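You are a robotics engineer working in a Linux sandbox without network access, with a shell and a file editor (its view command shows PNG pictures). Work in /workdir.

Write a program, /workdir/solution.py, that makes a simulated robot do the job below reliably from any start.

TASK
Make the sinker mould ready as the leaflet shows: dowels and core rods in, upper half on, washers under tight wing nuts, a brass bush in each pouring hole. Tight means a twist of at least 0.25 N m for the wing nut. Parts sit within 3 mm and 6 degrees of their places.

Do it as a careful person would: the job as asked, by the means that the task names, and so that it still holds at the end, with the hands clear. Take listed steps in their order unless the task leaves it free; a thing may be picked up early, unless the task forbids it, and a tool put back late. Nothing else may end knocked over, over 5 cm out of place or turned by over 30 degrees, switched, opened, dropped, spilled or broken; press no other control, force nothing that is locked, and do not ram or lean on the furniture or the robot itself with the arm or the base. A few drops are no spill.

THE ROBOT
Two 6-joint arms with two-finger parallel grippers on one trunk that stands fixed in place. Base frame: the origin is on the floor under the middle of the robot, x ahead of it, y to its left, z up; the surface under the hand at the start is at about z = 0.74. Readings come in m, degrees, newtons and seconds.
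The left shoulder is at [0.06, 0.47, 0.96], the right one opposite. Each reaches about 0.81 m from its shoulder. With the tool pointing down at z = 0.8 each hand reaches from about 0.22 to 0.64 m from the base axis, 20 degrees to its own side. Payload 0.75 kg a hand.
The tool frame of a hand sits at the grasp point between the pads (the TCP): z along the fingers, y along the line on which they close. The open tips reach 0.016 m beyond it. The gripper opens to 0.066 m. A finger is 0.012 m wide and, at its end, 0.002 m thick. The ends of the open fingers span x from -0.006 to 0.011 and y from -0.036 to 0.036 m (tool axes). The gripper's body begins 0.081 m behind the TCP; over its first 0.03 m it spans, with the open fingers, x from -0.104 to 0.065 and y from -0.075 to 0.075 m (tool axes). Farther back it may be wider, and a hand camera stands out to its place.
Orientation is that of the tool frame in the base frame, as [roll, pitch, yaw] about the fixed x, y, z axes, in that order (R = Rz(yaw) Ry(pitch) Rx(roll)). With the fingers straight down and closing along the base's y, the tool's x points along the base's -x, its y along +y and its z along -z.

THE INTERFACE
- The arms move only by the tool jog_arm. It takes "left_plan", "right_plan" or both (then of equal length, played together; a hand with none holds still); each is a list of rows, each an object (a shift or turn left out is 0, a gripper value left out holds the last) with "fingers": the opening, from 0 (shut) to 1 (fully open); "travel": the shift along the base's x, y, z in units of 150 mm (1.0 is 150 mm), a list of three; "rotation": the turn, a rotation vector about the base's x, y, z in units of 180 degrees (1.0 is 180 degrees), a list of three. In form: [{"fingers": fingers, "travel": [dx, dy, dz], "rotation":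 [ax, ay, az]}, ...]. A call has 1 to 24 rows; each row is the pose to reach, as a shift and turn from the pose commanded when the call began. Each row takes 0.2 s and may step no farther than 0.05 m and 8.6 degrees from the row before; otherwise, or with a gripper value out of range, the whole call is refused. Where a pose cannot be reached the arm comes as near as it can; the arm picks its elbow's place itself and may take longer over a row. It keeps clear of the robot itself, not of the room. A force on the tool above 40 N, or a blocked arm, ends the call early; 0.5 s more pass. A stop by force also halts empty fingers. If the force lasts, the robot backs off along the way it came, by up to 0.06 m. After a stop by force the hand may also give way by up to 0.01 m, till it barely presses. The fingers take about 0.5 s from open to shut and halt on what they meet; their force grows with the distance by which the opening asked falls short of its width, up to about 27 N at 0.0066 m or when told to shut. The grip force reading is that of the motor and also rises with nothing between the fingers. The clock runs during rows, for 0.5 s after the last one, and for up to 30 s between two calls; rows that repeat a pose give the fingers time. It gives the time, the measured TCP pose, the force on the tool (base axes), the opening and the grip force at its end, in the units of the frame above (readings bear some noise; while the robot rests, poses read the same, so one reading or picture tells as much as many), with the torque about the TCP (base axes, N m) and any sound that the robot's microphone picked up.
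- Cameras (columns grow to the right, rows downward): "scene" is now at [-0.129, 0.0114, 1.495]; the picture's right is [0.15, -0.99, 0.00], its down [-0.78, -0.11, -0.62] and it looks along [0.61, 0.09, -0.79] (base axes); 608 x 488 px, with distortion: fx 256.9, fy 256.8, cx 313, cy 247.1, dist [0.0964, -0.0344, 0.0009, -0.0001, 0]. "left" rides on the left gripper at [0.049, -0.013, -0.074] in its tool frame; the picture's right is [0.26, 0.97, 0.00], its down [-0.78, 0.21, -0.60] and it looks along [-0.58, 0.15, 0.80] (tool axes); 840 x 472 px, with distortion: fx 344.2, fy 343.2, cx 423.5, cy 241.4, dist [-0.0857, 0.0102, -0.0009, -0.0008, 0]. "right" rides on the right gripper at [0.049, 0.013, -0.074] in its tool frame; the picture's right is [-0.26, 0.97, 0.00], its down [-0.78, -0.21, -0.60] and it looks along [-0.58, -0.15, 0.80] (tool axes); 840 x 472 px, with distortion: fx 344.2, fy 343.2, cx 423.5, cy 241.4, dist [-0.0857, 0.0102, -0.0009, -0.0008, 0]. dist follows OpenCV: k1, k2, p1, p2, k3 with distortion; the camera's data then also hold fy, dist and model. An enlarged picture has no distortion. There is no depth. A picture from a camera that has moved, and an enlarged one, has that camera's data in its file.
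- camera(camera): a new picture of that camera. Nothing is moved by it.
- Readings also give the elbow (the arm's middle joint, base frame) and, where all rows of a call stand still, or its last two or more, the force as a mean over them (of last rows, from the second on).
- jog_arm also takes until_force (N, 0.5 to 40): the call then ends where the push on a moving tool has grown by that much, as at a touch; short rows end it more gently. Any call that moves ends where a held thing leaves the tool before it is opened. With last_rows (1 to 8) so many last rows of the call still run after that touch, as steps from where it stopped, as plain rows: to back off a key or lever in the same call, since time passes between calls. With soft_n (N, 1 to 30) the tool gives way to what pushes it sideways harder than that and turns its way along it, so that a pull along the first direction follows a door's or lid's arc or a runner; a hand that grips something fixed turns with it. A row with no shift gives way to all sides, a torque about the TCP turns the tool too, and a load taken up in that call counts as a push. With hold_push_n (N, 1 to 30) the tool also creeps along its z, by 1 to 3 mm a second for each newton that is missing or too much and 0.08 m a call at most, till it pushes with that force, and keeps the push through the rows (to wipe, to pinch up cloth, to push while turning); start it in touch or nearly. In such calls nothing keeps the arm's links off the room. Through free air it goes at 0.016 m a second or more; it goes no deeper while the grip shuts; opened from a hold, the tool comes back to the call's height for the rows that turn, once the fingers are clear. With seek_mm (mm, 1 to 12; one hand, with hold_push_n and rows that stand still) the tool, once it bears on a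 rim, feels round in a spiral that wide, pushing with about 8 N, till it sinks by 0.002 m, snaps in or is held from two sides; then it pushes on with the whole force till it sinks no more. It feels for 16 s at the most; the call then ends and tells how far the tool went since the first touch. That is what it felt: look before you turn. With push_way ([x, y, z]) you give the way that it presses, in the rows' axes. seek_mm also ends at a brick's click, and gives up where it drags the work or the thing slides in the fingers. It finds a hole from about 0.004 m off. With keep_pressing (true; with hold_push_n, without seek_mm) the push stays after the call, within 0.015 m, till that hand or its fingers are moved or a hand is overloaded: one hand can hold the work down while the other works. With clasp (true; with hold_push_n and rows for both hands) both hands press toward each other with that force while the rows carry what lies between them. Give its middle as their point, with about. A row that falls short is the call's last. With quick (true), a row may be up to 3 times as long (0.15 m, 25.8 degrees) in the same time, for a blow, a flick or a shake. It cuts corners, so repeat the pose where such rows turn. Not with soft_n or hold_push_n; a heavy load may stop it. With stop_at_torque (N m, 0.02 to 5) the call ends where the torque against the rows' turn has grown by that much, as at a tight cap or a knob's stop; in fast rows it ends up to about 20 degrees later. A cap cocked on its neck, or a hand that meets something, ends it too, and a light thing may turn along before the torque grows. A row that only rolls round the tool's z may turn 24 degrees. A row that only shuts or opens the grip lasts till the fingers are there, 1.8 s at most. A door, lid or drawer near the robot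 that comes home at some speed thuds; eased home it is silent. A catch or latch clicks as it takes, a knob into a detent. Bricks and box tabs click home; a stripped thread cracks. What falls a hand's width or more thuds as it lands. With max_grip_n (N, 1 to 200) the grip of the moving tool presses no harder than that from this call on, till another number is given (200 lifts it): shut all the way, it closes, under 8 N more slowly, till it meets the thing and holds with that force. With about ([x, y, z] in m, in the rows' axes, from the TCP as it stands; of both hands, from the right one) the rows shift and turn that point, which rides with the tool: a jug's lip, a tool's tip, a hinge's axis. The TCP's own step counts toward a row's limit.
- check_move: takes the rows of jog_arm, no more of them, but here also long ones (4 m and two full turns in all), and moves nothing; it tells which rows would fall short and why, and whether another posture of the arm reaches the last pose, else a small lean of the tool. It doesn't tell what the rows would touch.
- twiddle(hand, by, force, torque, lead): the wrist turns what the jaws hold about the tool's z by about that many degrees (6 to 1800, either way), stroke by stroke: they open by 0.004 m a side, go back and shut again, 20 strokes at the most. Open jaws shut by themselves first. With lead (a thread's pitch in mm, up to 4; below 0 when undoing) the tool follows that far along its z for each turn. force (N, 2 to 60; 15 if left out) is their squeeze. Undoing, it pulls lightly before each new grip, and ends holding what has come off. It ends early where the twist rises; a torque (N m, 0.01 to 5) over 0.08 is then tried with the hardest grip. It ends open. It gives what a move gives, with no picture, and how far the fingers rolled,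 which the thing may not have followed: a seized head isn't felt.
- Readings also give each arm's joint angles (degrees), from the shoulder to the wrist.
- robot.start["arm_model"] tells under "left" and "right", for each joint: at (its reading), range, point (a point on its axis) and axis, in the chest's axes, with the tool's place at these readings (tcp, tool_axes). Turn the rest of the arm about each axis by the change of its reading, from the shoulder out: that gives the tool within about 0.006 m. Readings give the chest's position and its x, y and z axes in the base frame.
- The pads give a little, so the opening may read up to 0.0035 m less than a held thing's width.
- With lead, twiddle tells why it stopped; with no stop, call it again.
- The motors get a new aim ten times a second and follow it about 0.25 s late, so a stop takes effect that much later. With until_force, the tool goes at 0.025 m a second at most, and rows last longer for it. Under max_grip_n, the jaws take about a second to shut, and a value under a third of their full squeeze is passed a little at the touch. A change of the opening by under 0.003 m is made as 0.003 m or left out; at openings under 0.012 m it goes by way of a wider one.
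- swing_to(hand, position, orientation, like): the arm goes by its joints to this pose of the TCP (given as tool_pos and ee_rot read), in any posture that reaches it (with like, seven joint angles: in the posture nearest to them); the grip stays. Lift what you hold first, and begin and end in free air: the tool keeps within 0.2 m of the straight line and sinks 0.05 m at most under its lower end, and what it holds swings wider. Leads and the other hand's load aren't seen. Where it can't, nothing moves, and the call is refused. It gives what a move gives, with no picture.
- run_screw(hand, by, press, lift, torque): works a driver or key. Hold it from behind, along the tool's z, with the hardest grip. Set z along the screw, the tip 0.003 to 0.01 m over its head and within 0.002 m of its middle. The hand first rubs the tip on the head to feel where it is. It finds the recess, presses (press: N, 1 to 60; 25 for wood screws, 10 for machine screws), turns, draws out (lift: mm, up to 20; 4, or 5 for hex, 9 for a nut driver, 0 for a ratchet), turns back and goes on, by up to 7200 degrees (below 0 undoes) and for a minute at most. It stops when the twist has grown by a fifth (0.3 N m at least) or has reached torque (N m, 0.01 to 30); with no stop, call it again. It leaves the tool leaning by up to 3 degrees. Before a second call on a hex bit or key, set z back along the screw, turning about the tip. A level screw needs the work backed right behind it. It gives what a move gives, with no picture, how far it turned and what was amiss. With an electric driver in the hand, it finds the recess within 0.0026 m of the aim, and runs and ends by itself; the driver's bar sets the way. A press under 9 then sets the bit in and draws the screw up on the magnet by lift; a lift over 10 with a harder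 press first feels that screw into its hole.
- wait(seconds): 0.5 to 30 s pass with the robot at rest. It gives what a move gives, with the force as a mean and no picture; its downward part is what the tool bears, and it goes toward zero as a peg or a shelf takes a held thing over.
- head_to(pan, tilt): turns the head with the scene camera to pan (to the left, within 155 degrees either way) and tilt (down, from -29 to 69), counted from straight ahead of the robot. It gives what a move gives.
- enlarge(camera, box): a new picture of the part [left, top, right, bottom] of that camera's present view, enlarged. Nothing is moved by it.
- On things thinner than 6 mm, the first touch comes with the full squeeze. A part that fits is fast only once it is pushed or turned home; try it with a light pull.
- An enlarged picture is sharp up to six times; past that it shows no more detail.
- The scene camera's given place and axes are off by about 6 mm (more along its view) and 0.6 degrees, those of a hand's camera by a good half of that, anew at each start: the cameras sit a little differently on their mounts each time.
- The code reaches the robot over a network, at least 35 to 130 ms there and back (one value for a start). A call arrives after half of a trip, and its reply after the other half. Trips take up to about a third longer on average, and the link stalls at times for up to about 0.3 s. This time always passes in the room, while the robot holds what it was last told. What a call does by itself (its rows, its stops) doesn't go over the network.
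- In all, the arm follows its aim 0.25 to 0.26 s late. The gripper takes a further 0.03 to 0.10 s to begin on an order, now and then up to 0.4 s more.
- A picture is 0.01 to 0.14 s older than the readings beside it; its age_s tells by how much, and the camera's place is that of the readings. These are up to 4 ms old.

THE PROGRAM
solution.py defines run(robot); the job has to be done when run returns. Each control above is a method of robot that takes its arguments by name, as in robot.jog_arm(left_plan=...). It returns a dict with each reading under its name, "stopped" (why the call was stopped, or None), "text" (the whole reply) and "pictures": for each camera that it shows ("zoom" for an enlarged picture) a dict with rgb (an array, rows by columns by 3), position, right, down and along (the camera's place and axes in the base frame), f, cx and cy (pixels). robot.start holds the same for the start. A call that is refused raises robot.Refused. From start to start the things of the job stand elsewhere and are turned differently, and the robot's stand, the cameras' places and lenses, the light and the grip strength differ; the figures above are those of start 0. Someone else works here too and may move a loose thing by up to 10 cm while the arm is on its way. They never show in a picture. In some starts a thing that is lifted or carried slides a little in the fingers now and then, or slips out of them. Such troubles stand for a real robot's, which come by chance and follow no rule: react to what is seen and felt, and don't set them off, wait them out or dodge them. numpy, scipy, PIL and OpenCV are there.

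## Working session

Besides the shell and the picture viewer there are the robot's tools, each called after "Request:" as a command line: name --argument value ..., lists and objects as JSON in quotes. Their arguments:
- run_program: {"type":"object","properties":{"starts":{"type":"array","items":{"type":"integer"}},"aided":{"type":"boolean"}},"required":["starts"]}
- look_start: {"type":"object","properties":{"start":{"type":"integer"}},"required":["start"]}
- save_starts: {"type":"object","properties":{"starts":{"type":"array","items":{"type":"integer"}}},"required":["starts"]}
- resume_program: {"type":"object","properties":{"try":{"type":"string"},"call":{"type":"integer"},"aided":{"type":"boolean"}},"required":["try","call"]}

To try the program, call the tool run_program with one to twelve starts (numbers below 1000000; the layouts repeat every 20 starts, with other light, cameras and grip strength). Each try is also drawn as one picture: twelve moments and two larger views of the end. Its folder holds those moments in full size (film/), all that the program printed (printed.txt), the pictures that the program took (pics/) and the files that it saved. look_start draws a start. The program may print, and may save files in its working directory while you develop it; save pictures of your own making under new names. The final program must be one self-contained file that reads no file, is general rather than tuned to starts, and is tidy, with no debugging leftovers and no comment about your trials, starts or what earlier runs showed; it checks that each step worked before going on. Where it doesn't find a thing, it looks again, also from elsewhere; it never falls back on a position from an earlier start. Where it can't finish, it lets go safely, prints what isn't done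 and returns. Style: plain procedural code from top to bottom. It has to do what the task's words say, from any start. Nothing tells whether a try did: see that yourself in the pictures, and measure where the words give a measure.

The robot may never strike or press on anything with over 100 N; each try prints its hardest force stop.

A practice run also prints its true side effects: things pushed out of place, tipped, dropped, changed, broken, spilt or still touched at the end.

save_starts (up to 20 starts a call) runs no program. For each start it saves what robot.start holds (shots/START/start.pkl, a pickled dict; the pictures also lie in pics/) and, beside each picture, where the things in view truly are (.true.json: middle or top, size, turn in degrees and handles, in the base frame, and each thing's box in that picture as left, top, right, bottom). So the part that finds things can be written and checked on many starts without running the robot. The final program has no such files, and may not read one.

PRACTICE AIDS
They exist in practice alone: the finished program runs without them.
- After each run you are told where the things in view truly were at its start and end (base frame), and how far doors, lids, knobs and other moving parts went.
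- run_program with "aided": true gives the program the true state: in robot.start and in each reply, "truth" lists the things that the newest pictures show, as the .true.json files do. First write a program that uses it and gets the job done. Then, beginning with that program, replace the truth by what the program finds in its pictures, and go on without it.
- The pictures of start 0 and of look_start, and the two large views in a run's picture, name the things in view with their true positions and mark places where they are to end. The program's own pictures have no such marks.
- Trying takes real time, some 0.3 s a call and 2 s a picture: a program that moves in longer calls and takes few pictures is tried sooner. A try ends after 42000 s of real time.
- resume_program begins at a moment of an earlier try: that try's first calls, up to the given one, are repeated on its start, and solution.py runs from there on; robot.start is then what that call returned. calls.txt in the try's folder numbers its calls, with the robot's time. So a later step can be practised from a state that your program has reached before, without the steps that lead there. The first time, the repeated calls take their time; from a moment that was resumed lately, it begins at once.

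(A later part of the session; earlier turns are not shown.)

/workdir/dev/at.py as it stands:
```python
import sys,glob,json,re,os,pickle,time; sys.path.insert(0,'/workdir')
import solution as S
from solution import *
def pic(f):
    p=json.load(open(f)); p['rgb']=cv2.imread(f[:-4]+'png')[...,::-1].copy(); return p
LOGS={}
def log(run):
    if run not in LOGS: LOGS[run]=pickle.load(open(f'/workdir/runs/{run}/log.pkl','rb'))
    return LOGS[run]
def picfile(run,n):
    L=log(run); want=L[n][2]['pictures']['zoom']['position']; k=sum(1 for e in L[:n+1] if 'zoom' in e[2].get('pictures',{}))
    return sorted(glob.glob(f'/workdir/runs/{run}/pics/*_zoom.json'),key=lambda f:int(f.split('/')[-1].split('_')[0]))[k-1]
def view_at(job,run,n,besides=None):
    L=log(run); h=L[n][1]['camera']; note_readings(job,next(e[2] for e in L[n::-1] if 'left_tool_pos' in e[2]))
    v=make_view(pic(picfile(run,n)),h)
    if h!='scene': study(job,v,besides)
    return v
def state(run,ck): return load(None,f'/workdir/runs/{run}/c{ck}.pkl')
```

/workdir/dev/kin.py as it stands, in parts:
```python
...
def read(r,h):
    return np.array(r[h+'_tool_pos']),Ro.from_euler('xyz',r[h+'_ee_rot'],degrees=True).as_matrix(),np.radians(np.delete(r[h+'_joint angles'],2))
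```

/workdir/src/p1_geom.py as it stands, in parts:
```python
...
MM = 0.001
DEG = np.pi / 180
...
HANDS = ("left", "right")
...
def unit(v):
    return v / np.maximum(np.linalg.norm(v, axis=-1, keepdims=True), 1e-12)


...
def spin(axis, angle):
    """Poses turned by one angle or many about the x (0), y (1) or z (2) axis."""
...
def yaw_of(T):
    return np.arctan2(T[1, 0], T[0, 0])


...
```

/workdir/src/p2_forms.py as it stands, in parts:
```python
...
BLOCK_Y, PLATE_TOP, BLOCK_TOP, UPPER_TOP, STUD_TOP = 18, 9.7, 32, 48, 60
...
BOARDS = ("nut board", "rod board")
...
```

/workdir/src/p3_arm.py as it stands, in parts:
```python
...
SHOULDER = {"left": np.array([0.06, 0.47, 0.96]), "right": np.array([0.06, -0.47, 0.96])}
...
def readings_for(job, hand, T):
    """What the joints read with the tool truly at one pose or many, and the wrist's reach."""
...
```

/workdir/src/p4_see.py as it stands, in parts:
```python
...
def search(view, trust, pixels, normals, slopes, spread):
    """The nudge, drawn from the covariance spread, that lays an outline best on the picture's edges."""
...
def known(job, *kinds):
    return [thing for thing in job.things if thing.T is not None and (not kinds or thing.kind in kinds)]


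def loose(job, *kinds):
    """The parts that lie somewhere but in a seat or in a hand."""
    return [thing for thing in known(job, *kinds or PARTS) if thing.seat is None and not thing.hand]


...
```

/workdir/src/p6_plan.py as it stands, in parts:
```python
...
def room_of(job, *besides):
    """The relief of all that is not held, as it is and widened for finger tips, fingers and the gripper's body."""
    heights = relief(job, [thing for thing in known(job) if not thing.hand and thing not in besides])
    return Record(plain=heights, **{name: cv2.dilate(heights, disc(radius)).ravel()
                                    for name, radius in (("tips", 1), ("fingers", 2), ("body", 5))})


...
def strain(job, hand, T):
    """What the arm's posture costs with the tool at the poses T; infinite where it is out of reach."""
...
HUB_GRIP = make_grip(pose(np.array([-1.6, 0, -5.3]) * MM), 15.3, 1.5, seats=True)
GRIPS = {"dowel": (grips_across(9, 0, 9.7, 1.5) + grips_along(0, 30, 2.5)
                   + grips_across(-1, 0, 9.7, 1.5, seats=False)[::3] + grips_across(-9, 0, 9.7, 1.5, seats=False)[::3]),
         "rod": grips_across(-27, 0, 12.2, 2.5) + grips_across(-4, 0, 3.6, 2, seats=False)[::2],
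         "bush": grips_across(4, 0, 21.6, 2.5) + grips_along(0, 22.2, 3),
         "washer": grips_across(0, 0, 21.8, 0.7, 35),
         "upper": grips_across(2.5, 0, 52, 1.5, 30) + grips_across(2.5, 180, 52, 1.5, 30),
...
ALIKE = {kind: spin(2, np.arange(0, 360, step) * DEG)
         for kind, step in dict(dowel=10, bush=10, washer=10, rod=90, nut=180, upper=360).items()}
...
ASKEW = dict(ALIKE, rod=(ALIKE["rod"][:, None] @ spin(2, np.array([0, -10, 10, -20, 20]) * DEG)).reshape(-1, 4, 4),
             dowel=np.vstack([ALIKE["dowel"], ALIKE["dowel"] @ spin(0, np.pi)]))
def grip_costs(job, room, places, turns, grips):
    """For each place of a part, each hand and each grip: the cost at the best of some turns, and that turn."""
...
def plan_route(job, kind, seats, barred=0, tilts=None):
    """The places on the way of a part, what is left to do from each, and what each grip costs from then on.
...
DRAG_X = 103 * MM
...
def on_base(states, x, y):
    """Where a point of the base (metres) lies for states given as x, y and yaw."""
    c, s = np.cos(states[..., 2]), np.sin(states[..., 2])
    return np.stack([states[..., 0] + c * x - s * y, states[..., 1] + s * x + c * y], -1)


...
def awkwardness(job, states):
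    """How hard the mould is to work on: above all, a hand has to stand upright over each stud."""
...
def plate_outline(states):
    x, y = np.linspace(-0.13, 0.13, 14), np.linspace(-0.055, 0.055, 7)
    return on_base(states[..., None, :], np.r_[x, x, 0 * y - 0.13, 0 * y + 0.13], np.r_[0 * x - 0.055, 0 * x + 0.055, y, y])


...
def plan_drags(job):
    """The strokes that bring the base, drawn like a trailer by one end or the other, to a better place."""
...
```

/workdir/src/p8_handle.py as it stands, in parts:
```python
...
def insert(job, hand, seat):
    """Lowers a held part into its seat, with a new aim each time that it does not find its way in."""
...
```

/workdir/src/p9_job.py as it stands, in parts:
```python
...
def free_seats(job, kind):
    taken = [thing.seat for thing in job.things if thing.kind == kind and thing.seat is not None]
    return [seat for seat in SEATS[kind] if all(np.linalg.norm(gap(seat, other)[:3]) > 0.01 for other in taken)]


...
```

View /workdir/m.png

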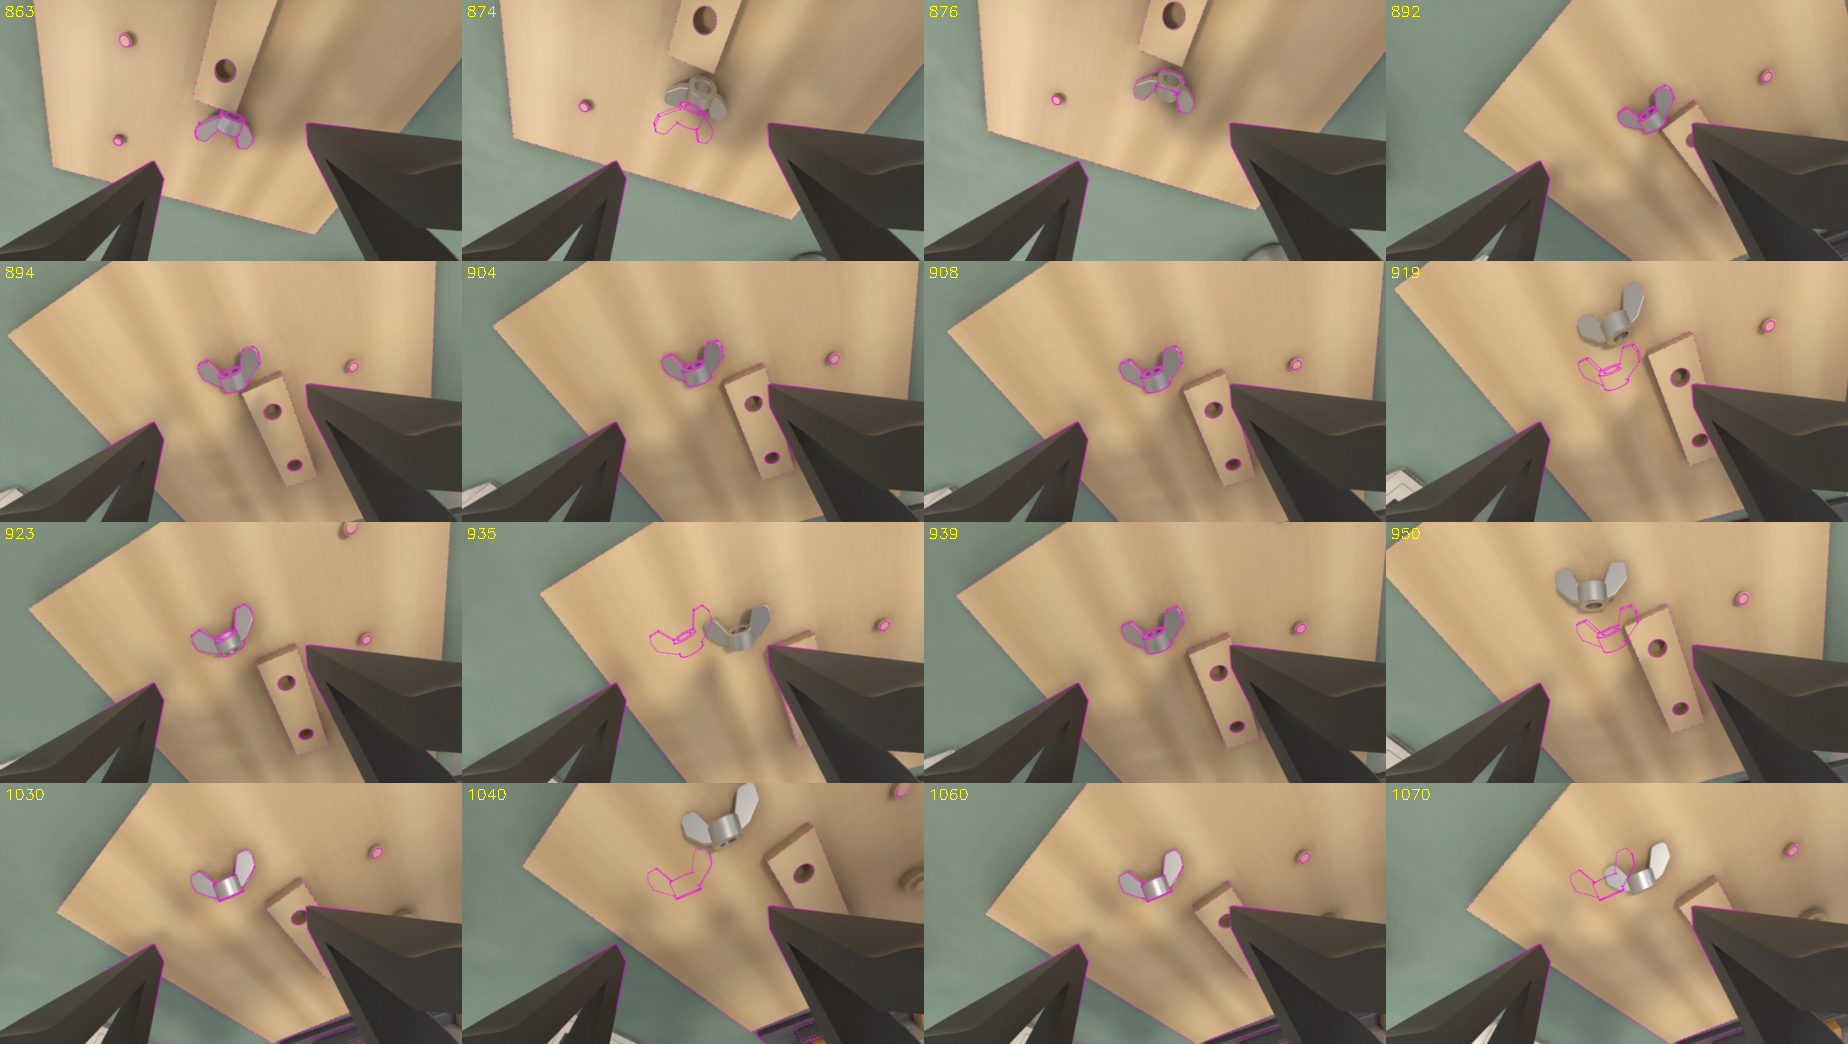

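```bash
cd /workdir; ls runs/041_start121/c*.pkl | sed 's/.*\/c//;s/.pkl//' | sort -n | tr '\n' ' '; python3 - <<'E'
import sys; sys.path.insert(0,'dev')
from at import *
for ck in (861,906,921):
  try: job=state('041_start121',ck)
  except Exception as e: print(e); continue
  seats=free_seats(job,'nut'); th=loose(job,'nut')[0]
  print(ck,'base',job.base.T[:3,3],yaw_of(job.base.T)/DEG,'seat',(job.base.T@seats[0])[:3,3])
  r=plan_route(job,'nut',[job.base.T@s for s in seats])
  print('onward',r.onward.round(1))
  costs,turns=grip_costs(job,room_of(job,th),[th.T],ASKEW['nut'],GRIPS['nut']); print('take',costs[0].round(1))
  for h in HANDS:
    T=job.base.T@seats[0]@ALIKE['nut']@HUB_GRIP.T
    print(h,readings_for(job,h,T)[1],strain(job,h,T))
E
```

```text
1 74 90 106 121 136 151 165 179 191 203 215 228 241 255 299 327 355 395 422 448 486 500 503 516 541 590 647 677 726 752 788 861 876 892 906 921 937 952 968 982 997 1012 1028 1042 1058 1072 1075 1086 1097 1108 1153 1156 861 base [ 0.44 -0.04  0.74] 6.716859530693847 seat [ 0.55 -0.01  0.8 ]
onward [[inf inf inf inf inf inf inf inf inf inf inf inf inf inf inf inf inf inf inf inf inf inf inf inf inf inf]
 [inf inf inf inf inf inf inf inf inf inf inf inf inf inf inf inf inf inf inf inf inf inf inf inf inf inf]]
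take [[inf inf inf inf inf inf inf inf inf inf inf inf inf inf inf inf inf inf inf inf inf inf inf inf inf inf]
 [inf inf inf inf inf inf inf inf inf inf inf inf inf inf inf inf 6.5 6.6 4.1 4.4 2.9 3.1 inf inf inf inf]]
left [0.69 0.68] [inf inf]
right [0.66 0.66] [inf inf]
906 base [ 0.44 -0.04  0.74] 6.717883696580722 seat [ 0.55 -0.01  0.8 ]
onward [[inf inf inf inf inf inf inf inf inf inf inf inf inf inf inf inf inf inf inf inf inf inf inf inf inf inf]
 [inf inf inf inf inf inf inf inf inf inf inf inf inf inf inf inf inf inf inf inf inf inf inf inf inf inf]]
take [[inf inf inf inf inf inf inf inf inf inf inf inf inf inf inf inf inf inf inf inf inf inf inf inf inf inf]
 [inf inf inf inf inf inf inf inf inf inf inf inf inf inf inf inf inf inf inf 3.  0.4 0.7 0.3 0.6 1.4 1.8]]
left [0.69 0.68] [inf inf]
right [0.66 0.66] [inf inf]
921 base [ 0.44 -0.04  0.74] 6.71871777342763 seat [ 0.55 -0.01  0.8 ]
onward [[inf inf inf inf inf inf inf inf inf inf inf inf inf inf inf inf inf inf inf inf inf inf inf inf inf inf]
 [inf inf inf inf inf inf inf inf inf inf inf inf inf inf inf inf inf inf inf inf inf inf inf inf inf inf]]
take [[inf inf inf inf inf inf inf inf inf inf inf inf inf inf inf inf inf inf inf inf inf inf inf inf inf inf]
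 [inf inf inf inf inf inf inf inf inf inf inf inf inf inf inf inf 1.6 inf 0.4 inf 0.4 inf 2.5 inf inf inf]]
left [0.69 0.68] [inf inf]
right [0.67 0.66] [inf inf]
```

```bash
cd /workdir; python3 - <<'E'
import sys; sys.path.insert(0,'dev')
from at import *
for ck in (74,90,106,241):
  job=state('041_start121',ck)
  st=np.r_[job.base.T[:2,3],yaw_of(job.base.T)]
  print(ck,'front',job.front,'start',st*[1e3,1e3,1/DEG],awkwardness(job,st).round(1),[ (b.kind,b.T[:2,3].round(3),round(yaw_of(b.T)/DEG)) for b in known(job,*BOARDS)])
  t=time.time()
  for s in plan_drags(job): print('   ',s.hand,s.end,len(s.states),s.states[-1]*[1e3,1e3,1/DEG],awkwardness(job,s.states[-1]).round(1),s.grip[:3,2].round(2))
  print(time.time()-t)
E
grep -l . runs/0[34]*_start*1/out.txt | while read f; do echo $f; grep "DRAG\|base at" $f | cut -c1-100 | head -14; done 2>/dev/null | head -70
```

```text
74 front 0.338 start [500.34  11.82 -12.21] 286.2 [('nut board', array([ 0.49, -0.25]), -81), ('rod board', array([0.54, 0.32]), -90)]
    left -1 9 [428.29 -13.18  -0.77] 143.1 [ 0.  0. -1.]
    left 1 13 [446.82  72.12  25.99] 19.9 [ 0.64  0.   -0.77]
    right -1 10 [456.93   7.89  45.81] 22.5 [ 0.17  0.   -0.98]
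    left 1 7 [420.11  30.79  60.49] 8.8 [ 0.17  0.   -0.98]
    right -1 2 [433.45  30.18  64.61] 6.5 [ 0.  0. -1.]
2.0367257595062256
90 front 0.338 start [430.63 -15.84  -0.87] 151.0 [('nut board', array([ 0.49, -0.25]), -81), ('rod board', array([0.54, 0.32]), -90)]
    right -1 7 [467.37 -52.11  12.53] 185.9 [ 0.  0. -1.]
    right 1 14 [429.3   26.93  41.85] 14.3 [ 0.64  0.   -0.77]
    right -1 6 [474.87  27.53  53.01] 17.1 [ 0.  0. -1.]
    left 1 6 [437.58  35.13  65.17] 6.7 [ 0.  0. -1.]
2.255876302719116
106 front 0.338 start [440.76 -37.34   5.54] 149.0 [('nut board', array([ 0.49, -0.25]), -81), ('rod board', array([0.54, 0.32]), -90)]
    right -1 5 [484.29 -50.41  12.08] 224.2 [ 0.  0. -1.]
    right 1 12 [450.06  16.08  37.18] 28.0 [ 0.64  0.   -0.77]
    left 1 5 [429.97  39.68  47.76] 11.6 [ 0.5   0.   -0.87]
    right -1 5 [452.23  18.31  58.27] 8.1 [ 0.  0. -1.]
    left 1 4 [432.32  33.65  66.75] 6.4 [-0.17  0.   -0.98]
2.006333589553833
241 front 0.338 start [443.01 -37.43   6.07] 153.5 [('nut board', array([ 0.5 , -0.25]), -80), ('rod board', array([0.54, 0.32]), -90)]
    right -1 3 [472.19 -40.88   8.44] 207.6 [ 0.  0. -1.]
    right 1 12 [435.22  24.38  33.3 ] 24.5 [ 0.64  0.   -0.77]
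    left 1 3 [428.59  42.38  39.63] 15.4 [ 0.34  0.   -0.94]
    right -1 6 [475.1   43.1   50.54] 14.3 [ 0.  0. -1.]
    left 1 5 [439.22  36.44  59.1 ] 7.1 [ 0.17  0.   -0.98]
2.2389488220214844
runs/034_start101/out.txt
[74] DRAG left -1 11 tool z [ 0.  0. -1.] to [451.42 -45.06   8.59]
[92]   base at [454.0, -43.9] 8.3
[92] DRAG right -1 2 tool z [ 0.  0. -1.] to [471.38 -49.08  10.95]
[113]   base at [470.3, -51.6] 10.7
[113] DRAG right 1 14 tool z [ 0.64  0.   -0.77] to [430.75  26.56  39.98]
[133]   base at [425.7, 22.9] 37.9
[133] DRAG right -1 6 tool z [ 0.  0. -1.] to [477.55  35.88  46.3 ]
[144]   base at [446.4, 24.1] 41.6
[144] DRAG left 1 5 tool z [ 0.17  0.   -0.98] to [418.72  38.79  51.83]
[161]   base at [421.2, 36.8] 53.0
[161] DRAG right -1 4 tool z [ 0.  0. -1.] to [444.48  27.24  61.5 ]
[174]   base at [443.2, 27.1] 62.0
runs/034_start111/out.txt
[97] DRAG right 1 16 tool z [-0.34  0.   -0.94] to [ 428.6   -41.25 -120.62]
[121]   base at [430.8, -36.1] -122.7
[121] DRAG right -1 15 tool z [-0.5   0.   -0.87] to [336.37 -22.84 -91.28]
[143]   base at [327.3, -18.7] -93.9
[143] DRAG right 1 2 tool z [-0.  0. -1.] to [336.36  -5.19 -91.04]
[155]   base at [337.8, -10.7] -90.6
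runs/036_start111/out.txt
runs/041_start121/out.txt
[74] DRAG left -1 9 tool z [ 0.  0. -1.] to [428.29 -13.18  -0.77]
[90]   base at [430.6, -15.8] -0.9
[90] DRAG right -1 7 tool z [ 0.  0. -1.] to [467.37 -52.11  12.53]
[106]   base at [440.8, -37.3] 5.5
[106] DRAG right -1 5 tool z [ 0.  0. -1.] to [484.29 -50.41  12.08]
[121]   base at [441.4, -36.5] 5.6
[121] DRAG right -1 4 tool z [ 0.  0. -1.] to [476.28 -47.06  10.77]
[136]   base at [441.8, -36.0] 5.6
[136] DRAG right -1 4 tool z [ 0.  0. -1.] to [470.3  -51.88  12.42]
[151]   base at [441.8, -37.2] 6.0
[151] DRAG right -1 4 tool z [ 0.  0. -1.] to [476.68 -47.69  11.25]
[165]   base at [442.0, -37.8] 6.0
[165] DRAG right -1 4 tool z [ 0.  0. -1.] to [476.86 -48.31  11.26]
[179]   base at [442.4, -37.4] 6.1
runs/041_start131/out.txt
[98] DRAG right 1 16 tool z [-0.34  0.   -0.94] to [ 428.95  -45.25 -120.9 ]
[122]   base at [431.0, -40.1] -122.6
[122] DRAG right -1 11 tool z [-0.5   0.   -0.87] to [371.4   -6.61 -99.67]
[140]   base at [364.6, -10.7] -100.5
```

```bash
cd /workdir; cat > dev/dr.py <<'E'
import sys; sys.path.insert(0,'dev')
from at import *
rows=[]
for d in sorted(sum([glob.glob(f'runs/{r}_start*') for r in sys.argv[1:]],[])):
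    run=d.split('/')[1]
    try: txt=open(d+'/out.txt').read(); L=log(run)
    except: continue
    for m in re.finditer(r'\[(\d+)\] DRAG (\w+) (-?1) (\d+) tool z \[(.*?)\] to \[(.*?)\]\n(.*?)\[(\d+)\]   base at \[(.*?), (.*?)\] (\S+)',txt,re.S):
        n0,h,end,n1=int(m[1]),m[2],int(m[3]),int(m[8])
        if 'DRAG' in m[7]: continue
        try: job=state(run,n0)
        except: continue
        s0=np.r_[job.base.T[:2,3],yaw_of(job.base.T)]; s1=np.array(m[6].split(),float)*[MM,MM,DEG]; s2=np.array([m[9],m[10],m[11]],float)*[MM,MM,DEG]
        e=[on_base(s,end*DRAG_X,BLOCK_Y*MM) for s in (s0,s1,s2)]; R=spin(2,-s0[2])[:2,:2]
        want,got=R@(e[1]-e[0])*end*1e3,R@(e[2]-e[0])*end*1e3
        F=[np.array(L[n][2][h+'_wrist_force']) for n in range(n0,n1) if h+'_wrist_force' in L[n][2] and .045<L[n][2][h+'_opening']<.058]
        why=re.search(r'!! .*?(left the tool|40 N|blocked|out of reach)',m[7]); rad=unit(e[0]-SHOULDER[h][:2])
        ang=np.degrees(np.arccos(unit(e[1]-e[0])@rad))
        over=(job.front-plate_outline(s0)[:,0].min())*1e3
        rows.append((np.degrees(np.arctan2(abs(want[1]),want[0])),f'{run[:3]}/{run[9:]:>3} {n0:3} {h[0]} want{want.round().astype(int)} got {got@unit(want)/np.linalg.norm(want):.2f} rad{ang:4.0f} over{over:4.0f} z[{m[5]}] Fmed {np.median(np.linalg.norm(np.array(F)[:,:2],axis=1)):.0f} Fz {np.median(np.array(F)[:,2]):.0f} {why[1] if why else ""}'))
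    LOGS.clear()
for a,r in sorted(rows): print(f'{a:4.0f}',r)
E
python3 dev/dr.py 034 037 041 | sed 's/  */ /g' | awk '!/121 (1[2-9]|2)[0-9]/'
```

```text
 3 041/127 74 r want[100 4] got 0.53 rad 141 over -80 z[ 0.34 0. -0.94] Fmed 28 Fz -2 left the tool
 8 037/118 74 r want[ 89 -12] got 0.90 rad 160 over -64 z[-0. 0. -1.] Fmed 27 Fz -6 
 10 034/113 74 l want[49 -8] got 0.77 rad 174 over -55 z[ 0.17 0. -0.98] Fmed 27 Fz -9 
 10 041/133 74 l want[ 89 -15] got 0.76 rad 175 over -53 z[ 0.17 0. -0.98] Fmed 28 Fz -9 left the tool
 13 037/117 74 l want[ 88 -20] got 0.78 rad 169 over -75 z[-0. 0. -1.] Fmed 27 Fz -4 
 24 034/113 88 l want[ 27 -12] got 0.69 rad 171 over -28 z[ 0. 0. -1.] Fmed 11 Fz -6 
 26 037/116 92 l want[ 45 -22] got 0.84 rad 151 over 0 z[ 0. 0. -1.] Fmed 25 Fz -10 
 28 041/127 90 r want[ 53 -29] got 0.43 rad 107 over -28 z[ 0.17 0. -0.98] Fmed 21 Fz -6 40 N
 33 041/126 88 l want[101 65] got 0.36 rad 68 over -34 z[ 0. 0. -1.] Fmed 20 Fz 1 left the tool
 36 034/110 130 l want[ 40 -29] got 0.87 rad 121 over 31 z[-0. 0. -1.] Fmed 19 Fz -4 
 40 041/129 74 l want[ 61 -51] got 0.83 rad 175 over -45 z[-0. 0. -1.] Fmed 24 Fz -5 
 41 041/126 100 l want[53 46] got 0.70 rad 49 over -15 z[ 0. 0. -1.] Fmed 25 Fz -0 left the tool
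 42 041/121 74 l want[67 60] got 0.99 rad 99 over -24 z[ 0. 0. -1.] Fmed 17 Fz -0 
 44 037/124 98 r want[65 62] got 0.89 rad 169 over -42 z[ 0. 0. -1.] Fmed 26 Fz -5 
 47 034/106 89 l want[89 95] got 0.90 rad 53 over -28 z[ 0. 0. -1.] Fmed 23 Fz -0 
 49 037/122 141 l want[ 13 -15] got 1.08 rad 76 over -7 z[-0.17 0. -0.98] Fmed 9 Fz -3 
 52 034/113 139 l want[ 25 -31] got 0.93 rad 101 over 37 z[ 0. 0. -1.] Fmed 12 Fz -4 
 66 034/115 74 r want[ 53 -118] got 0.95 rad 157 over -94 z[ 0. 0. -1.] Fmed 26 Fz -6 
 68 037/116 74 l want[ 42 102] got 0.94 rad 142 over -98 z[ 0.17 0. -0.98] Fmed 24 Fz -6 
 69 037/116 128 l want[ 18 -47] got 0.88 rad 79 over 52 z[ 0. 0. -1.] Fmed 14 Fz -0 
 70 034/110 74 l want[ 30 -85] got 0.98 rad 151 over -11 z[-0.17 0. -0.98] Fmed 23 Fz -12 
 71 041/129 139 r want[ 7 19] got 1.11 rad 59 over 43 z[ 0. 0. -1.] Fmed 5 Fz 0 
 72 041/132 111 r want[19 57] got 0.91 rad 55 over 27 z[ 0.5 0. -0.87] Fmed 23 Fz 1 
 72 034/101 74 l want[ 34 105] got 0.97 rad 69 over -20 z[ 0. 0. -1.] Fmed 21 Fz -5 
 72 041/129 124 r want[ 12 -38] got 0.96 rad 168 over 39 z[ 0. 0. -1.] Fmed 16 Fz -3 
 75 041/127 126 l want[13 48] got 0.24 rad 14 over 25 z[-0. 0. -1.] Fmed 10 Fz 5 40 N
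 80 041/135 90 r want[ 14 -79] got 0.97 rad 154 over -11 z[ 0. 0. -1.] Fmed 24 Fz -10 
 83 034/110 91 l want[ 9 -79] got 0.88 rad 70 over -13 z[-0.64 0. -0.77] Fmed 21 Fz -0 40 N
 84 037/125 74 l want[ 15 129] got 1.02 rad 147 over-155 z[-0.17 0. -0.98] Fmed 25 Fz -5 left the tool
 85 041/135 74 l want[ 7 80] got 0.97 rad 137 over -94 z[-0. 0. -1.] Fmed 19 Fz -11 
 86 037/118 93 r want[ 7 90] got 1.00 rad 72 over 5 z[-0.34 0. -0.94] Fmed 19 Fz -0 
 86 041/132 74 r want[ 6 80] got 0.97 rad 161 over -26 z[ 0. 0. -1.] Fmed 20 Fz -11 
 86 041/134 74 r want[ 7 -100] got 1.00 rad 137 over-111 z[ 0. 0. -1.] Fmed 22 Fz -4 
 86 034/114 74 r want[ 6 -90] got 0.99 rad 137 over-119 z[ 0. 0. -1.] Fmed 23 Fz -4 
 87 041/127 136 l want[ 2 40] got 0.93 rad 1 over 23 z[-0. 0. -1.] Fmed 21 Fz -0 
 90 037/123 74 l want[ 0 120] got 1.02 rad 148 over-135 z[ 0.17 0. -0.98] Fmed 22 Fz -10 
 91 037/119 74 r want[ -3 160] got 0.97 rad 165 over -67 z[-0. 0. -1.] Fmed 23 Fz -5 
 92 041/131 98 r want[ -4 -160] got 1.01 rad 146 over-172 z[-0.34 0. -0.94] Fmed 21 Fz -7 
 92 034/111 97 r want[ -5 -160] got 1.01 rad 146 over-179 z[-0.34 0. -0.94] Fmed 21 Fz -5 
 93 041/131 122 r want[ -5 110] got 1.02 rad 101 over -15 z[-0.5 0. -0.87] Fmed 24 Fz -5 
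 95 041/134 93 r want[ -2 -20] got 1.26 rad 98 over -5 z[ 0. 0. -1.] Fmed 3 Fz 0 
 97 034/101 161 r want[-5 40] got 1.00 rad 87 over 41 z[ 0. 0. -1.] Fmed 5 Fz -2 
 98 034/113 100 l want[ -19 -139] got 1.01 rad 89 over -19 z[ 0.64 0. -0.77] Fmed 19 Fz -0 
 98 037/116 106 l want[ -23 -158] got 0.99 rad 105 over 7 z[ 0.5 0. -0.87] Fmed 22 Fz -3 
 99 041/129 151 l want[ -5 -30] got 1.12 rad 75 over 39 z[ 0.34 0. -0.94] Fmed 10 Fz -2 
 100 041/130 74 l want[-13 -79] got 0.97 rad 121 over -30 z[-0.17 0. -0.98] Fmed 21 Fz -1 
 100 034/114 92 r want[ -7 -39] got 0.90 rad 99 over -24 z[ 0. 0. -1.] Fmed 6 Fz -2 
 102 037/124 150 l want[-24 117] got 1.02 rad 151 over -5 z[-0.34 0. -0.94] Fmed 24 Fz -11 
 105 041/130 187 r want[-16 -58] got 1.02 rad 157 over -83 z[ 0.17 0. -0.98] Fmed 26 Fz -9 
 106 037/117 112 l want[-17 -58] got 0.96 rad 79 over 44 z[ 0.34 0. -0.94] Fmed 10 Fz -0 
 107 037/119 99 r want[-47 153] got 1.02 rad 80 over -28 z[-0.17 0. -0.98] Fmed 19 Fz -2 
 107 037/124 117 r want[-39 124] got 1.02 rad 94 over -5 z[ 0.5 0. -0.87] Fmed 23 Fz -6 
 108 034/111 121 r want[-46 143] got 1.03 rad 116 over -22 z[-0.5 0. -0.87] Fmed 24 Fz -5 
 108 034/101 144 l want[-16 47] got 0.98 rad 171 over 27 z[ 0.17 0. -0.98] Fmed 26 Fz -3 
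 109 041/130 111 r want[-22 -66] got 0.22 rad 171 over -50 z[-0.17 -0.19 -0.97] Fmed 22 Fz 1 left the tool
 109 037/117 125 r want[-26 -76] got 1.05 rad 128 over -12 z[ 0. 0. -1.] Fmed 18 Fz -5 
 109 034/101 113 r want[-46 132] got 0.97 rad 78 over 8 z[ 0.64 0. -0.77] Fmed 23 Fz 1 
 110 041/130 174 r want[ -37 -104] got 0.21 rad 158 over -91 z[ 0. -0.19 -0.98] Fmed 29 Fz -2 left the tool
 110 041/127 104 l want[-34 94] got 0.97 rad 162 over -7 z[ 0.5 0. -0.87] Fmed 26 Fz -9 
 111 041/130 99 r want[-32 -84] got 0.17 rad 172 over -58 z[-0.17 -0.19 -0.97] Fmed 24 Fz 0 left the tool
 111 037/124 137 r want[-14 37] got 1.06 rad 66 over 35 z[ 0. 0. -1.] Fmed 16 Fz -1 
 111 041/130 164 r want[ -43 -112] got 0.07 rad 158 over -95 z[ 0. -0.19 -0.98] Fmed 15 Fz 5 left the tool
 113 041/130 89 r want[-39 -92] got 0.10 rad 172 over -63 z[-0.17 -0.19 -0.97] Fmed 20 Fz 4 left the tool
 114 037/125 117 l want[-16 -37] got 1.04 rad 33 over 46 z[-0. 0. -1.] Fmed 22 Fz -3 
 114 041/132 91 r want[-53 119] got 1.02 rad 82 over -20 z[ 0.34 0. -0.94] Fmed 19 Fz 0 
 114 034/110 104 r want[ -62 -137] got 1.01 rad 154 over -1 z[ 0. 0. -1.] Fmed 23 Fz -6 
 115 034/113 120 r want[-34 -73] got 1.01 rad 138 over 21 z[-0. 0. -1.] Fmed 19 Fz -3 
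 116 037/123 94 l want[ -52 -108] got 0.99 rad 132 over -8 z[ 0.5 0. -0.87] Fmed 23 Fz -9 
 118 041/126 74 l want[-24 44] got 1.04 rad 168 over -56 z[ 0.5 0. -0.87] Fmed 24 Fz -6 
 118 034/106 74 l want[-29 53] got 1.03 rad 168 over -56 z[ 0.5 0. -0.87] Fmed 24 Fz -10 
 119 041/129 91 l want[ -78 -140] got 0.97 rad 105 over -15 z[-0.17 0. -0.98] Fmed 19 Fz 1 
 121 037/122 89 l want[-46 77] got 0.98 rad 168 over -74 z[ 0.17 0. -0.98] Fmed 23 Fz -10 
 121 041/121 90 r want[-36 60] got 0.47 rad 121 over 38 z[ 0. 0. -1.] Fmed 20 Fz -2 40 N
 121 041/130 205 r want[-57 -94] got 0.96 rad 124 over -71 z[ 0. 0. -1.] Fmed 21 Fz -2 
 126 037/125 93 l want[ -94 -130] got 0.98 rad 133 over -17 z[-0.5 0. -0.87] Fmed 25 Fz -4 
 126 037/122 75 l want[-23 32] got 1.01 rad 36 over -37 z[ 0. 0. -1.] Fmed 23 Fz 0 
 127 037/123 113 l want[-24 -32] got 0.99 rad 14 over 43 z[ 0. 0. -1.] Fmed 20 Fz -1 
 128 037/117 92 l want[ -80 -103] got 1.02 rad 114 over -26 z[-0.5 0. -0.87] Fmed 22 Fz -0 
 132 037/122 107 l want[-73 82] got 0.96 rad 136 over -45 z[-0. 0. -1.] Fmed 19 Fz -3 
 136 041/130 150 l want[-43 -42] got 0.86 rad 55 over -44 z[-0. 0. -1.] Fmed 24 Fz 0 
 137 041/120 76 l want[-117 109] got 0.98 rad 142 over -70 z[ 0.17 0. -0.98] Fmed 23 Fz -2 
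 139 034/111 143 r want[-15 13] got 0.89 rad 6 over 28 z[-0. 0. -1.] Fmed 3 Fz -0 
 139 037/122 127 l want[-38 33] got 0.79 rad 97 over -25 z[-0. 0. -1.] Fmed 13 Fz 0 
 142 037/118 109 r want[-16 12] got 0.86 rad 42 over 21 z[-0. 0. -1.] Fmed 6 Fz 2 
 142 034/101 92 r want[-16 12] got 1.00 rad 86 over 23 z[ 0. 0. -1.] Fmed 12 Fz -0 
 142 034/101 133 r want[-47 37] got 0.40 rad 58 over 51 z[ 0. 0. -1.] Fmed 19 Fz 2 40 N
 144 041/121 106 r want[-41 29] got 0.00 rad 88 over 32 z[ 0. 0. -1.] Fmed 31 Fz 3 40 N
 150 034/110 145 r want[-17 -10] got 0.86 rad 67 over 0 z[ 0. 0. -1.] Fmed 5 Fz 0 
 150 041/132 125 r want[-17 10] got 0.77 rad 44 over 31 z[ 0. 0. -1.] Fmed 11 Fz 2 
 163 041/126 115 l want[-29 -9] got 0.71 rad 82 over -8 z[ 0. 0. -1.] Fmed 12 Fz -2 
 179 037/119 122 r want[-30 0] got 0.78 rad 15 over 33 z[-0. 0. -1.] Fmed 17 Fz 2 
```

```bash
cd /workdir; python3 - <<'E'
import sys; sys.path.insert(0,'dev')
from at import *
im=cv2.imread('runs/041_start121/scene255.jpg')[600:720,1420:1740]
im=(255*(im/255)**.55).astype(np.uint8)
cv2.imwrite('m.png',cv2.resize(im,None,fx=4,fy=4,interpolation=cv2.INTER_CUBIC))
L=log('041_start121')
for n in (74,90,106,121,136,255,700):
    tr=next(e[2]['truth'] for e in L[n::-1] if 'truth' in e[2])
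    print(n,[t for t in tr if 'base' in t['name']])
E
```

```text
74 [{'name': 'sinker mould base', 'centre': [0.5, 0.012, 0.77], 'size': [0.26, 0.11, 0.06], 'yaw': -12.0, 'tilt': 0, 'foot_top_z': [0.74, 0.8]}]
90 [{'name': 'sinker mould base', 'centre': [0.435, -0.016, 0.769], 'size': [0.26, 0.11, 0.06], 'yaw': -1.0, 'tilt': 1, 'foot_top_z': [0.738, 0.801]}]
106 [{'name': 'sinker mould base', 'centre': [0.445, -0.039, 0.769], 'size': [0.26, 0.11, 0.06], 'yaw': 6.0, 'tilt': 1, 'foot_top_z': [0.738, 0.801]}]
121 [{'name': 'sinker mould base', 'centre': [0.445, -0.039, 0.769], 'size': [0.26, 0.11, 0.06], 'yaw': 6.0, 'tilt': 1, 'foot_top_z': [0.738, 0.801]}]
136 [{'name': 'sinker mould base', 'centre': [0.445, -0.039, 0.769], 'size': [0.26, 0.11, 0.06], 'yaw': 6.0, 'tilt': 1, 'foot_top_z': [0.738, 0.801]}]
255 [{'name': 'sinker mould base', 'centre': [0.444, -0.042, 0.769], 'size': [0.26, 0.11, 0.06], 'yaw': 6.0, 'tilt': 1, 'foot_top_z': [0.738, 0.801]}]
700 [{'name': 'sinker mould base', 'centre': [0.444, -0.042, 0.769], 'size': [0.26, 0.11, 0.06], 'yaw': 6.0, 'tilt': 1, 'foot_top_z': [0.738, 0.801]}]
```

View /workdir/m.png

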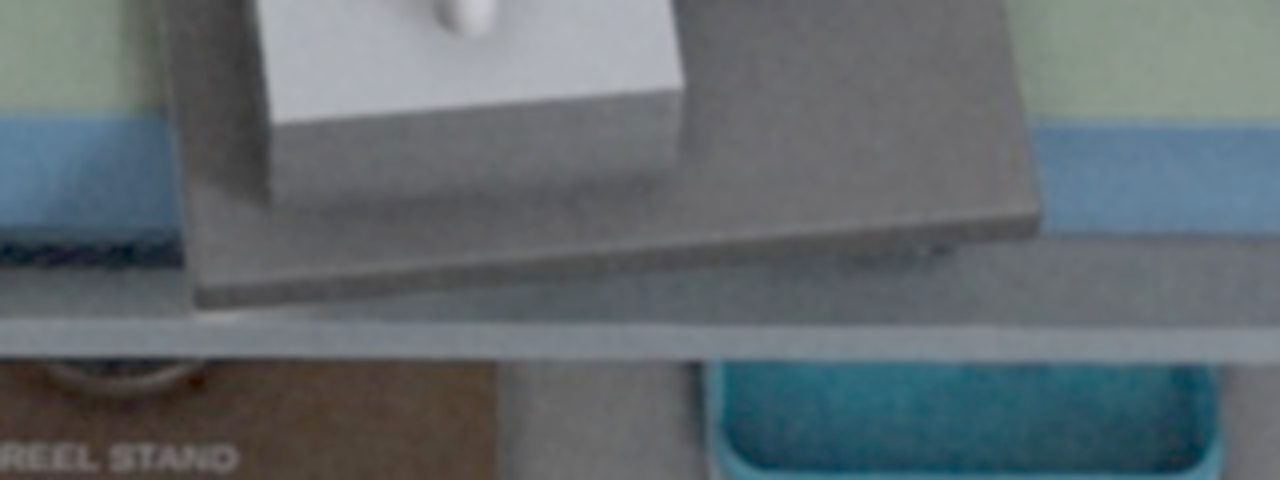

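```bash
cd /workdir; cat > dev/ft.py <<'E'
import sys; sys.path.insert(0,'dev')
from at import *
rows=[]
for d in sorted(sum([glob.glob(f'runs/{r}_start*') for r in sys.argv[1:]],[])):
    run=d.split('/')[1]
    try: txt=open(d+'/out.txt').read(); L=log(run)
    except: continue
    for m in re.finditer(r'\[(\d+)\] DRAG.*?\[(\d+)\]   base at \[(.*?), (.*?)\] (\S+)',txt,re.S):
        try: job=state(run,int(m[1]))
        except: continue
        n=int(m[2]); s=np.array([m[3],m[4],m[5]],float)*[MM,MM,DEG]
        tr=[t for t in next(e[2]['truth'] for e in L[n::-1] if 'truth' in e[2]) if 'base' in t['name']]
        if not tr: continue
        c=np.sort((job.front-on_base(s,np.array([-.13,-.13,.13,.13]),np.array([-.055,.055,-.055,.055]))[:,0])*1e3)[::-1][:2]
        if c[0]>10: rows.append((c[1],f"{run} {n} corners {c.round()} yaw {m[5]} front {job.front:.3f} foot {tr[0]['foot_top_z']} tilt {tr[0]['tilt']}"))
    LOGS.clear()
for a,r in sorted(rows): print(r)
E
python3 dev/ft.py 034 037 041 | awk '!/121 (1[2-9]|2)[0-9]/'
```

```text
041_start134 104 corners [ 16. -79.] yaw 59.4 front 0.292 foot [0.74, 0.8] tilt 0
034_start113 120 corners [ 21. -79.] yaw -65.1 front 0.296 foot [0.74, 0.8] tilt 0
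037_start118 109 corners [ 21. -67.] yaw -126.7 front 0.244 foot [0.74, 0.8] tilt 0
041_start132 137 corners [ 15. -65.] yaw 46.9 front 0.280 foot [0.74, 0.8] tilt 0
037_start119 136 corners [ 14. -64.] yaw -134.4 front 0.232 foot [0.74, 0.8] tilt 0
041_start129 151 corners [ 39. -61.] yaw 114.1 front 0.242 foot [0.74, 0.801] tilt 0
041_start129 124 corners [ 39. -59.] yaw 117.3 front 0.242 foot [0.74, 0.801] tilt 0
037_start124 137 corners [ 35. -54.] yaw 53.9 front 0.342 foot [0.74, 0.801] tilt 0
037_start117 112 corners [ 44. -51.] yaw 121.0 front 0.242 foot [0.74, 0.801] tilt 0
034_start101 161 corners [ 41. -47.] yaw 53.0 front 0.340 foot [0.74, 0.801] tilt 0
041_start132 125 corners [ 31. -46.] yaw 44.6 front 0.280 foot [0.74, 0.801] tilt 0
034_start101 144 corners [ 27. -46.] yaw 41.6 front 0.340 foot [0.74, 0.8] tilt 0
037_start119 122 corners [ 33. -44.] yaw -135.8 front 0.232 foot [0.74, 0.801] tilt 0
041_start129 139 corners [ 43. -42.] yaw 109.1 front 0.242 foot [0.74, 0.801] tilt 0
041_start127 136 corners [ 23. -38.] yaw 33.1 front 0.290 foot [0.74, 0.8] tilt 0
041_start131 140 corners [ 13. -34.] yaw -100.5 front 0.300 foot [0.74, 0.8] tilt 0
041_start132 111 corners [ 27. -33.] yaw 33.3 front 0.280 foot [0.74, 0.801] tilt 0
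041_start127 126 corners [ 25. -30.] yaw 30.2 front 0.290 foot [0.74, 0.8] tilt 0
034_start101 133 corners [ 51. -17.] yaw 37.9 front 0.340 foot [0.74, 0.801] tilt 0
034_start110 158 corners [16. -2.] yaw 86.1 front 0.288 foot [0.74, 0.8] tilt 0
034_start110 130 corners [31.  3.] yaw 96.1 front 0.288 foot [0.74, 0.801] tilt 0
037_start116 141 corners [10.  4.] yaw -88.5 front 0.334 foot [0.74, 0.8] tilt 0
037_start125 117 corners [46.  5.] yaw 98.9 front 0.342 foot [0.74, 0.801] tilt 0
034_start101 92 corners [23.  7.] yaw 8.3 front 0.340 foot [0.74, 0.8] tilt 0
034_start113 139 corners [37.  7.] yaw -83.3 front 0.296 foot [0.74, 0.801] tilt 0
034_start111 155 corners [11.  8.] yaw -90.6 front 0.292 foot [0.74, 0.8] tilt 0
034_start111 143 corners [28. 11.] yaw -93.9 front 0.292 foot [0.74, 0.8] tilt 0
037_start123 113 corners [43. 12.] yaw -83.1 front 0.336 foot [0.74, 0.801] tilt 0
037_start116 128 corners [52. 12.] yaw -81.2 front 0.334 foot [0.74, 0.801] tilt 0
037_start124 171 corners [18. 12.] yaw 88.8 front 0.342 foot [0.74, 0.8] tilt 0
041_start121 106 corners [32. 21.] yaw 5.5 front 0.338 foot [0.738, 0.801] tilt 1
041_start121 90 corners [38. 37.] yaw -0.9 front 0.338 foot [0.738, 0.801] tilt 1
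```

```bash
cd /workdir; cat > dev/dp.py <<'E'
import sys; sys.path.insert(0,'dev')
from at import *
first={}
for d in sorted(glob.glob('runs/03[347]_start*')+glob.glob('runs/041_start*')):
    run=d.split('/')[1]
    try: txt=open(d+'/out.txt').read()
    except: continue
    m=re.search(r'\[(\d+)\] (DRAG|PICK)',txt)
    if m and os.path.exists(f'{d}/c{m[1]}.pkl'): first.setdefault(int(run[9:])%20,[]).append((run,int(m[1])))
if __name__=='__main__':
  for lay in (map(int,sys.argv[1:]) if sys.argv[1:] else sorted(first)):
    for run,ck in first[lay]:
        job=state(run,ck); job.vain=[]; job.strokes=0; st=np.r_[job.base.T[:2,3],yaw_of(job.base.T)]
        t=time.time(); P=plan_drags(job); out=[]; s0=st
        for s in P:
            e=[on_base(x,s.end*DRAG_X,BLOCK_Y*MM) for x in (s0,s.states[-1])]; w=spin(2,-s0[2])[:2,:2]@(e[1]-e[0])*s.end
            out.append(f"{s.hand[0]}{s.end:+d}:{len(s.states)}@{np.degrees(np.arctan2(abs(w[1]),w[0])):.0f}{'R' if abs(s.grip[1,2])>.1 else ''}/{np.degrees(np.arcsin(s.grip[0,2])):.0f}"); s0=s.states[-1]
        print(lay,run[:3],f'{awkwardness(job,st):.0f}->{awkwardness(job,s0):.1f}',(s0*[1e3,1e3,1/DEG]).round(),f'over {(job.front-plate_outline(s0)[:,0].min())*1e3:.0f}',' '.join(out),f'{time.time()-t:.1f}s',flush=True)
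E
python3 dev/dp.py
```

```text
0 033 12->1.9 [339.   9.  68.] over 6 l+1:15@137/10 2.0s
0 041 13->1.9 [338.  12.  71.] over 6 l+1:16@137/10 2.0s
1 034 278->6.9 [439.  30.  67.] over 2 l-1:11@72/0 r+1:9@96/40 l+1:6@47/30 l+1:5@144/20 r-1:7@107/0 l+1:5@122/0 1.5s
1 041 286->6.5 [433.  30.  65.] over 10 l-1:9@42/0 l+1:13@91/40 r-1:10@79/10 l+1:7@104/10 r-1:2@105/0 1.5s
2 034 10->5.8 [341.  94.  89.] over 10 l-1:4@81/0 l+1:14@118/0 l+1:8@134/-0 1.6s
2 037 10->5.6 [334.  93.  90.] over 11 l-1:4@126/0 l+1:14@134/10 l+1:10@124/-0 1.6s
3 034 127->8.9 [398.  42. -94.] over 15 l-1:12@135/10 r+1:13@126/-20 1.9s
3 037 104->7.4 [378.  47. -91.] over 14 l-1:12@90/10 l+1:12@100/30 1.4s
4 034 318->8.3 [411.  -8.  76.] over 14 r-1:8@44/0 r+1:13@108/30 r-1:4@81/0 l+1:7@73/-20 1.7s
4 037 328->7.6 [390. -15.  89.] over 8 r-1:8@59/0 r+1:16@120/30 r-1:5@103/0 l+1:6@108/-10 l+1:4@35/-0 1.8s
5 034 128->5.5 [395.  46.  89.] over 7 l+1:14@84/-10 l-1:15@109/-30 l+1:2@108/-0 1.6s
5 037 127->5.6 [389.  51.  91.] over 11 l+1:13@84/-10 l-1:15@107/-30 1.6s
6 034 57->4.3 [411.  19.  44.] over 10 l+1:6@118/30 l-1:12@47/0 1.8s
6 041 53->4.3 [414.  18.  43.] over 6 l+1:5@118/30 l-1:12@49/0 1.9s
7 033 212->6.9 [436.  48.  47.] over -23 l-1:6@12/10 l+1:13@95/40 l-1:6@53/-0 1.4s
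7 041 202->4.2 [408.  20.  47.] over 11 r-1:10@3/20 l+1:13@77/30 l-1:8@37/-0 1.7s
8 034 21->3.6 [ 351.  -13. -118.] over -2 r-1:6@101/-30 2.0s
8 041 23->4.4 [ 352.  -14. -118.] over 12 r-1:6@101/-30 1.9s
9 033 87->1.1 [305.  41.  97.] over 0 l+1:8@40/-0 l-1:15@105/-10 l+1:4@74/-0 r-1:7@81/0 2.1s
9 041 87->1.3 [305.  41.  96.] over 6 l+1:8@40/-0 l-1:15@105/-10 l+1:4@74/-0 r-1:7@81/0 2.1s
10 034 39->3.7 [339.  -6.  90.] over 5 l+1:9@70/-10 l-1:12@113/-40 l+1:5@119/-0 r-1:10@124/0 2.0s
10 041 38->6.3 [361. -21.  94.] over -25 l+1:8@100/-10 r-1:10@113R/-20 l+1:3@77/-0 r-1:11@116/0 1.7s
11 034 96->5.7 [341.  -8. -91.] over 8 r+1:16@92/-20 r-1:14@106/-30 l-1:2@1/0 2.1s
11 041 99->6.7 [365.  -7. -96.] over 4 r+1:16@92/-20 r-1:12@91/-30 1.8s
12 033 78->5.6 [408.  -7.  47.] over 15 r-1:8@100/0 r+1:16@114/20 r+1:4@65/30 2.3s
12 041 72->4.1 [399. -10.  48.] over 9 r-1:8@86/0 r+1:16@114/20 r+1:3@66/30 r-1:2@135/0 2.0s
13 034 122->5.9 [345.  -7. -90.] over 7 l-1:5@10/10 l+1:11@98/40 r+1:11@120/-0 l-1:4@68/0 2.0s
13 041 136->6.4 [353.   0. -93.] over 14 l-1:9@10/10 l+1:14@97/30 l-1:6@128/0 r+1:9@132/-0 1.9s
14 034 16->4.0 [388. -10.  60.] over 7 r-1:9@86/0 r-1:4@113/0 2.3s
14 041 16->4.9 [394. -12.  60.] over 10 r-1:10@86/0 r-1:3@126/0 2.1s
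15 034 8->1.5 [328.   1.  73.] over 2 r-1:13@66/0 4.2s
15 041 8->1.1 [296.  37.  91.] over 1 l+1:8@85/-0 l-1:10@82/-10 2.1s
16 037 146->7.8 [383.  42. -89.] over 9 l-1:11@68/10 l+1:16@102/40 l-1:6@39/0 1.6s
17 037 56->0.9 [295.  27.  90.] over 2 l+1:9@13/-0 l-1:12@114/-20 l+1:5@89/-0 r-1:9@109/0 2.0s
18 037 107->3.3 [ 363.   -6. -128.] over 4 r+1:9@8/-0 r-1:9@69/-20 2.0s
19 037 78->2.3 [355.  -1. 228.] over 5 r+1:16@91/-0 r-1:16@104/-10 l-1:3@20/0 2.1s
```

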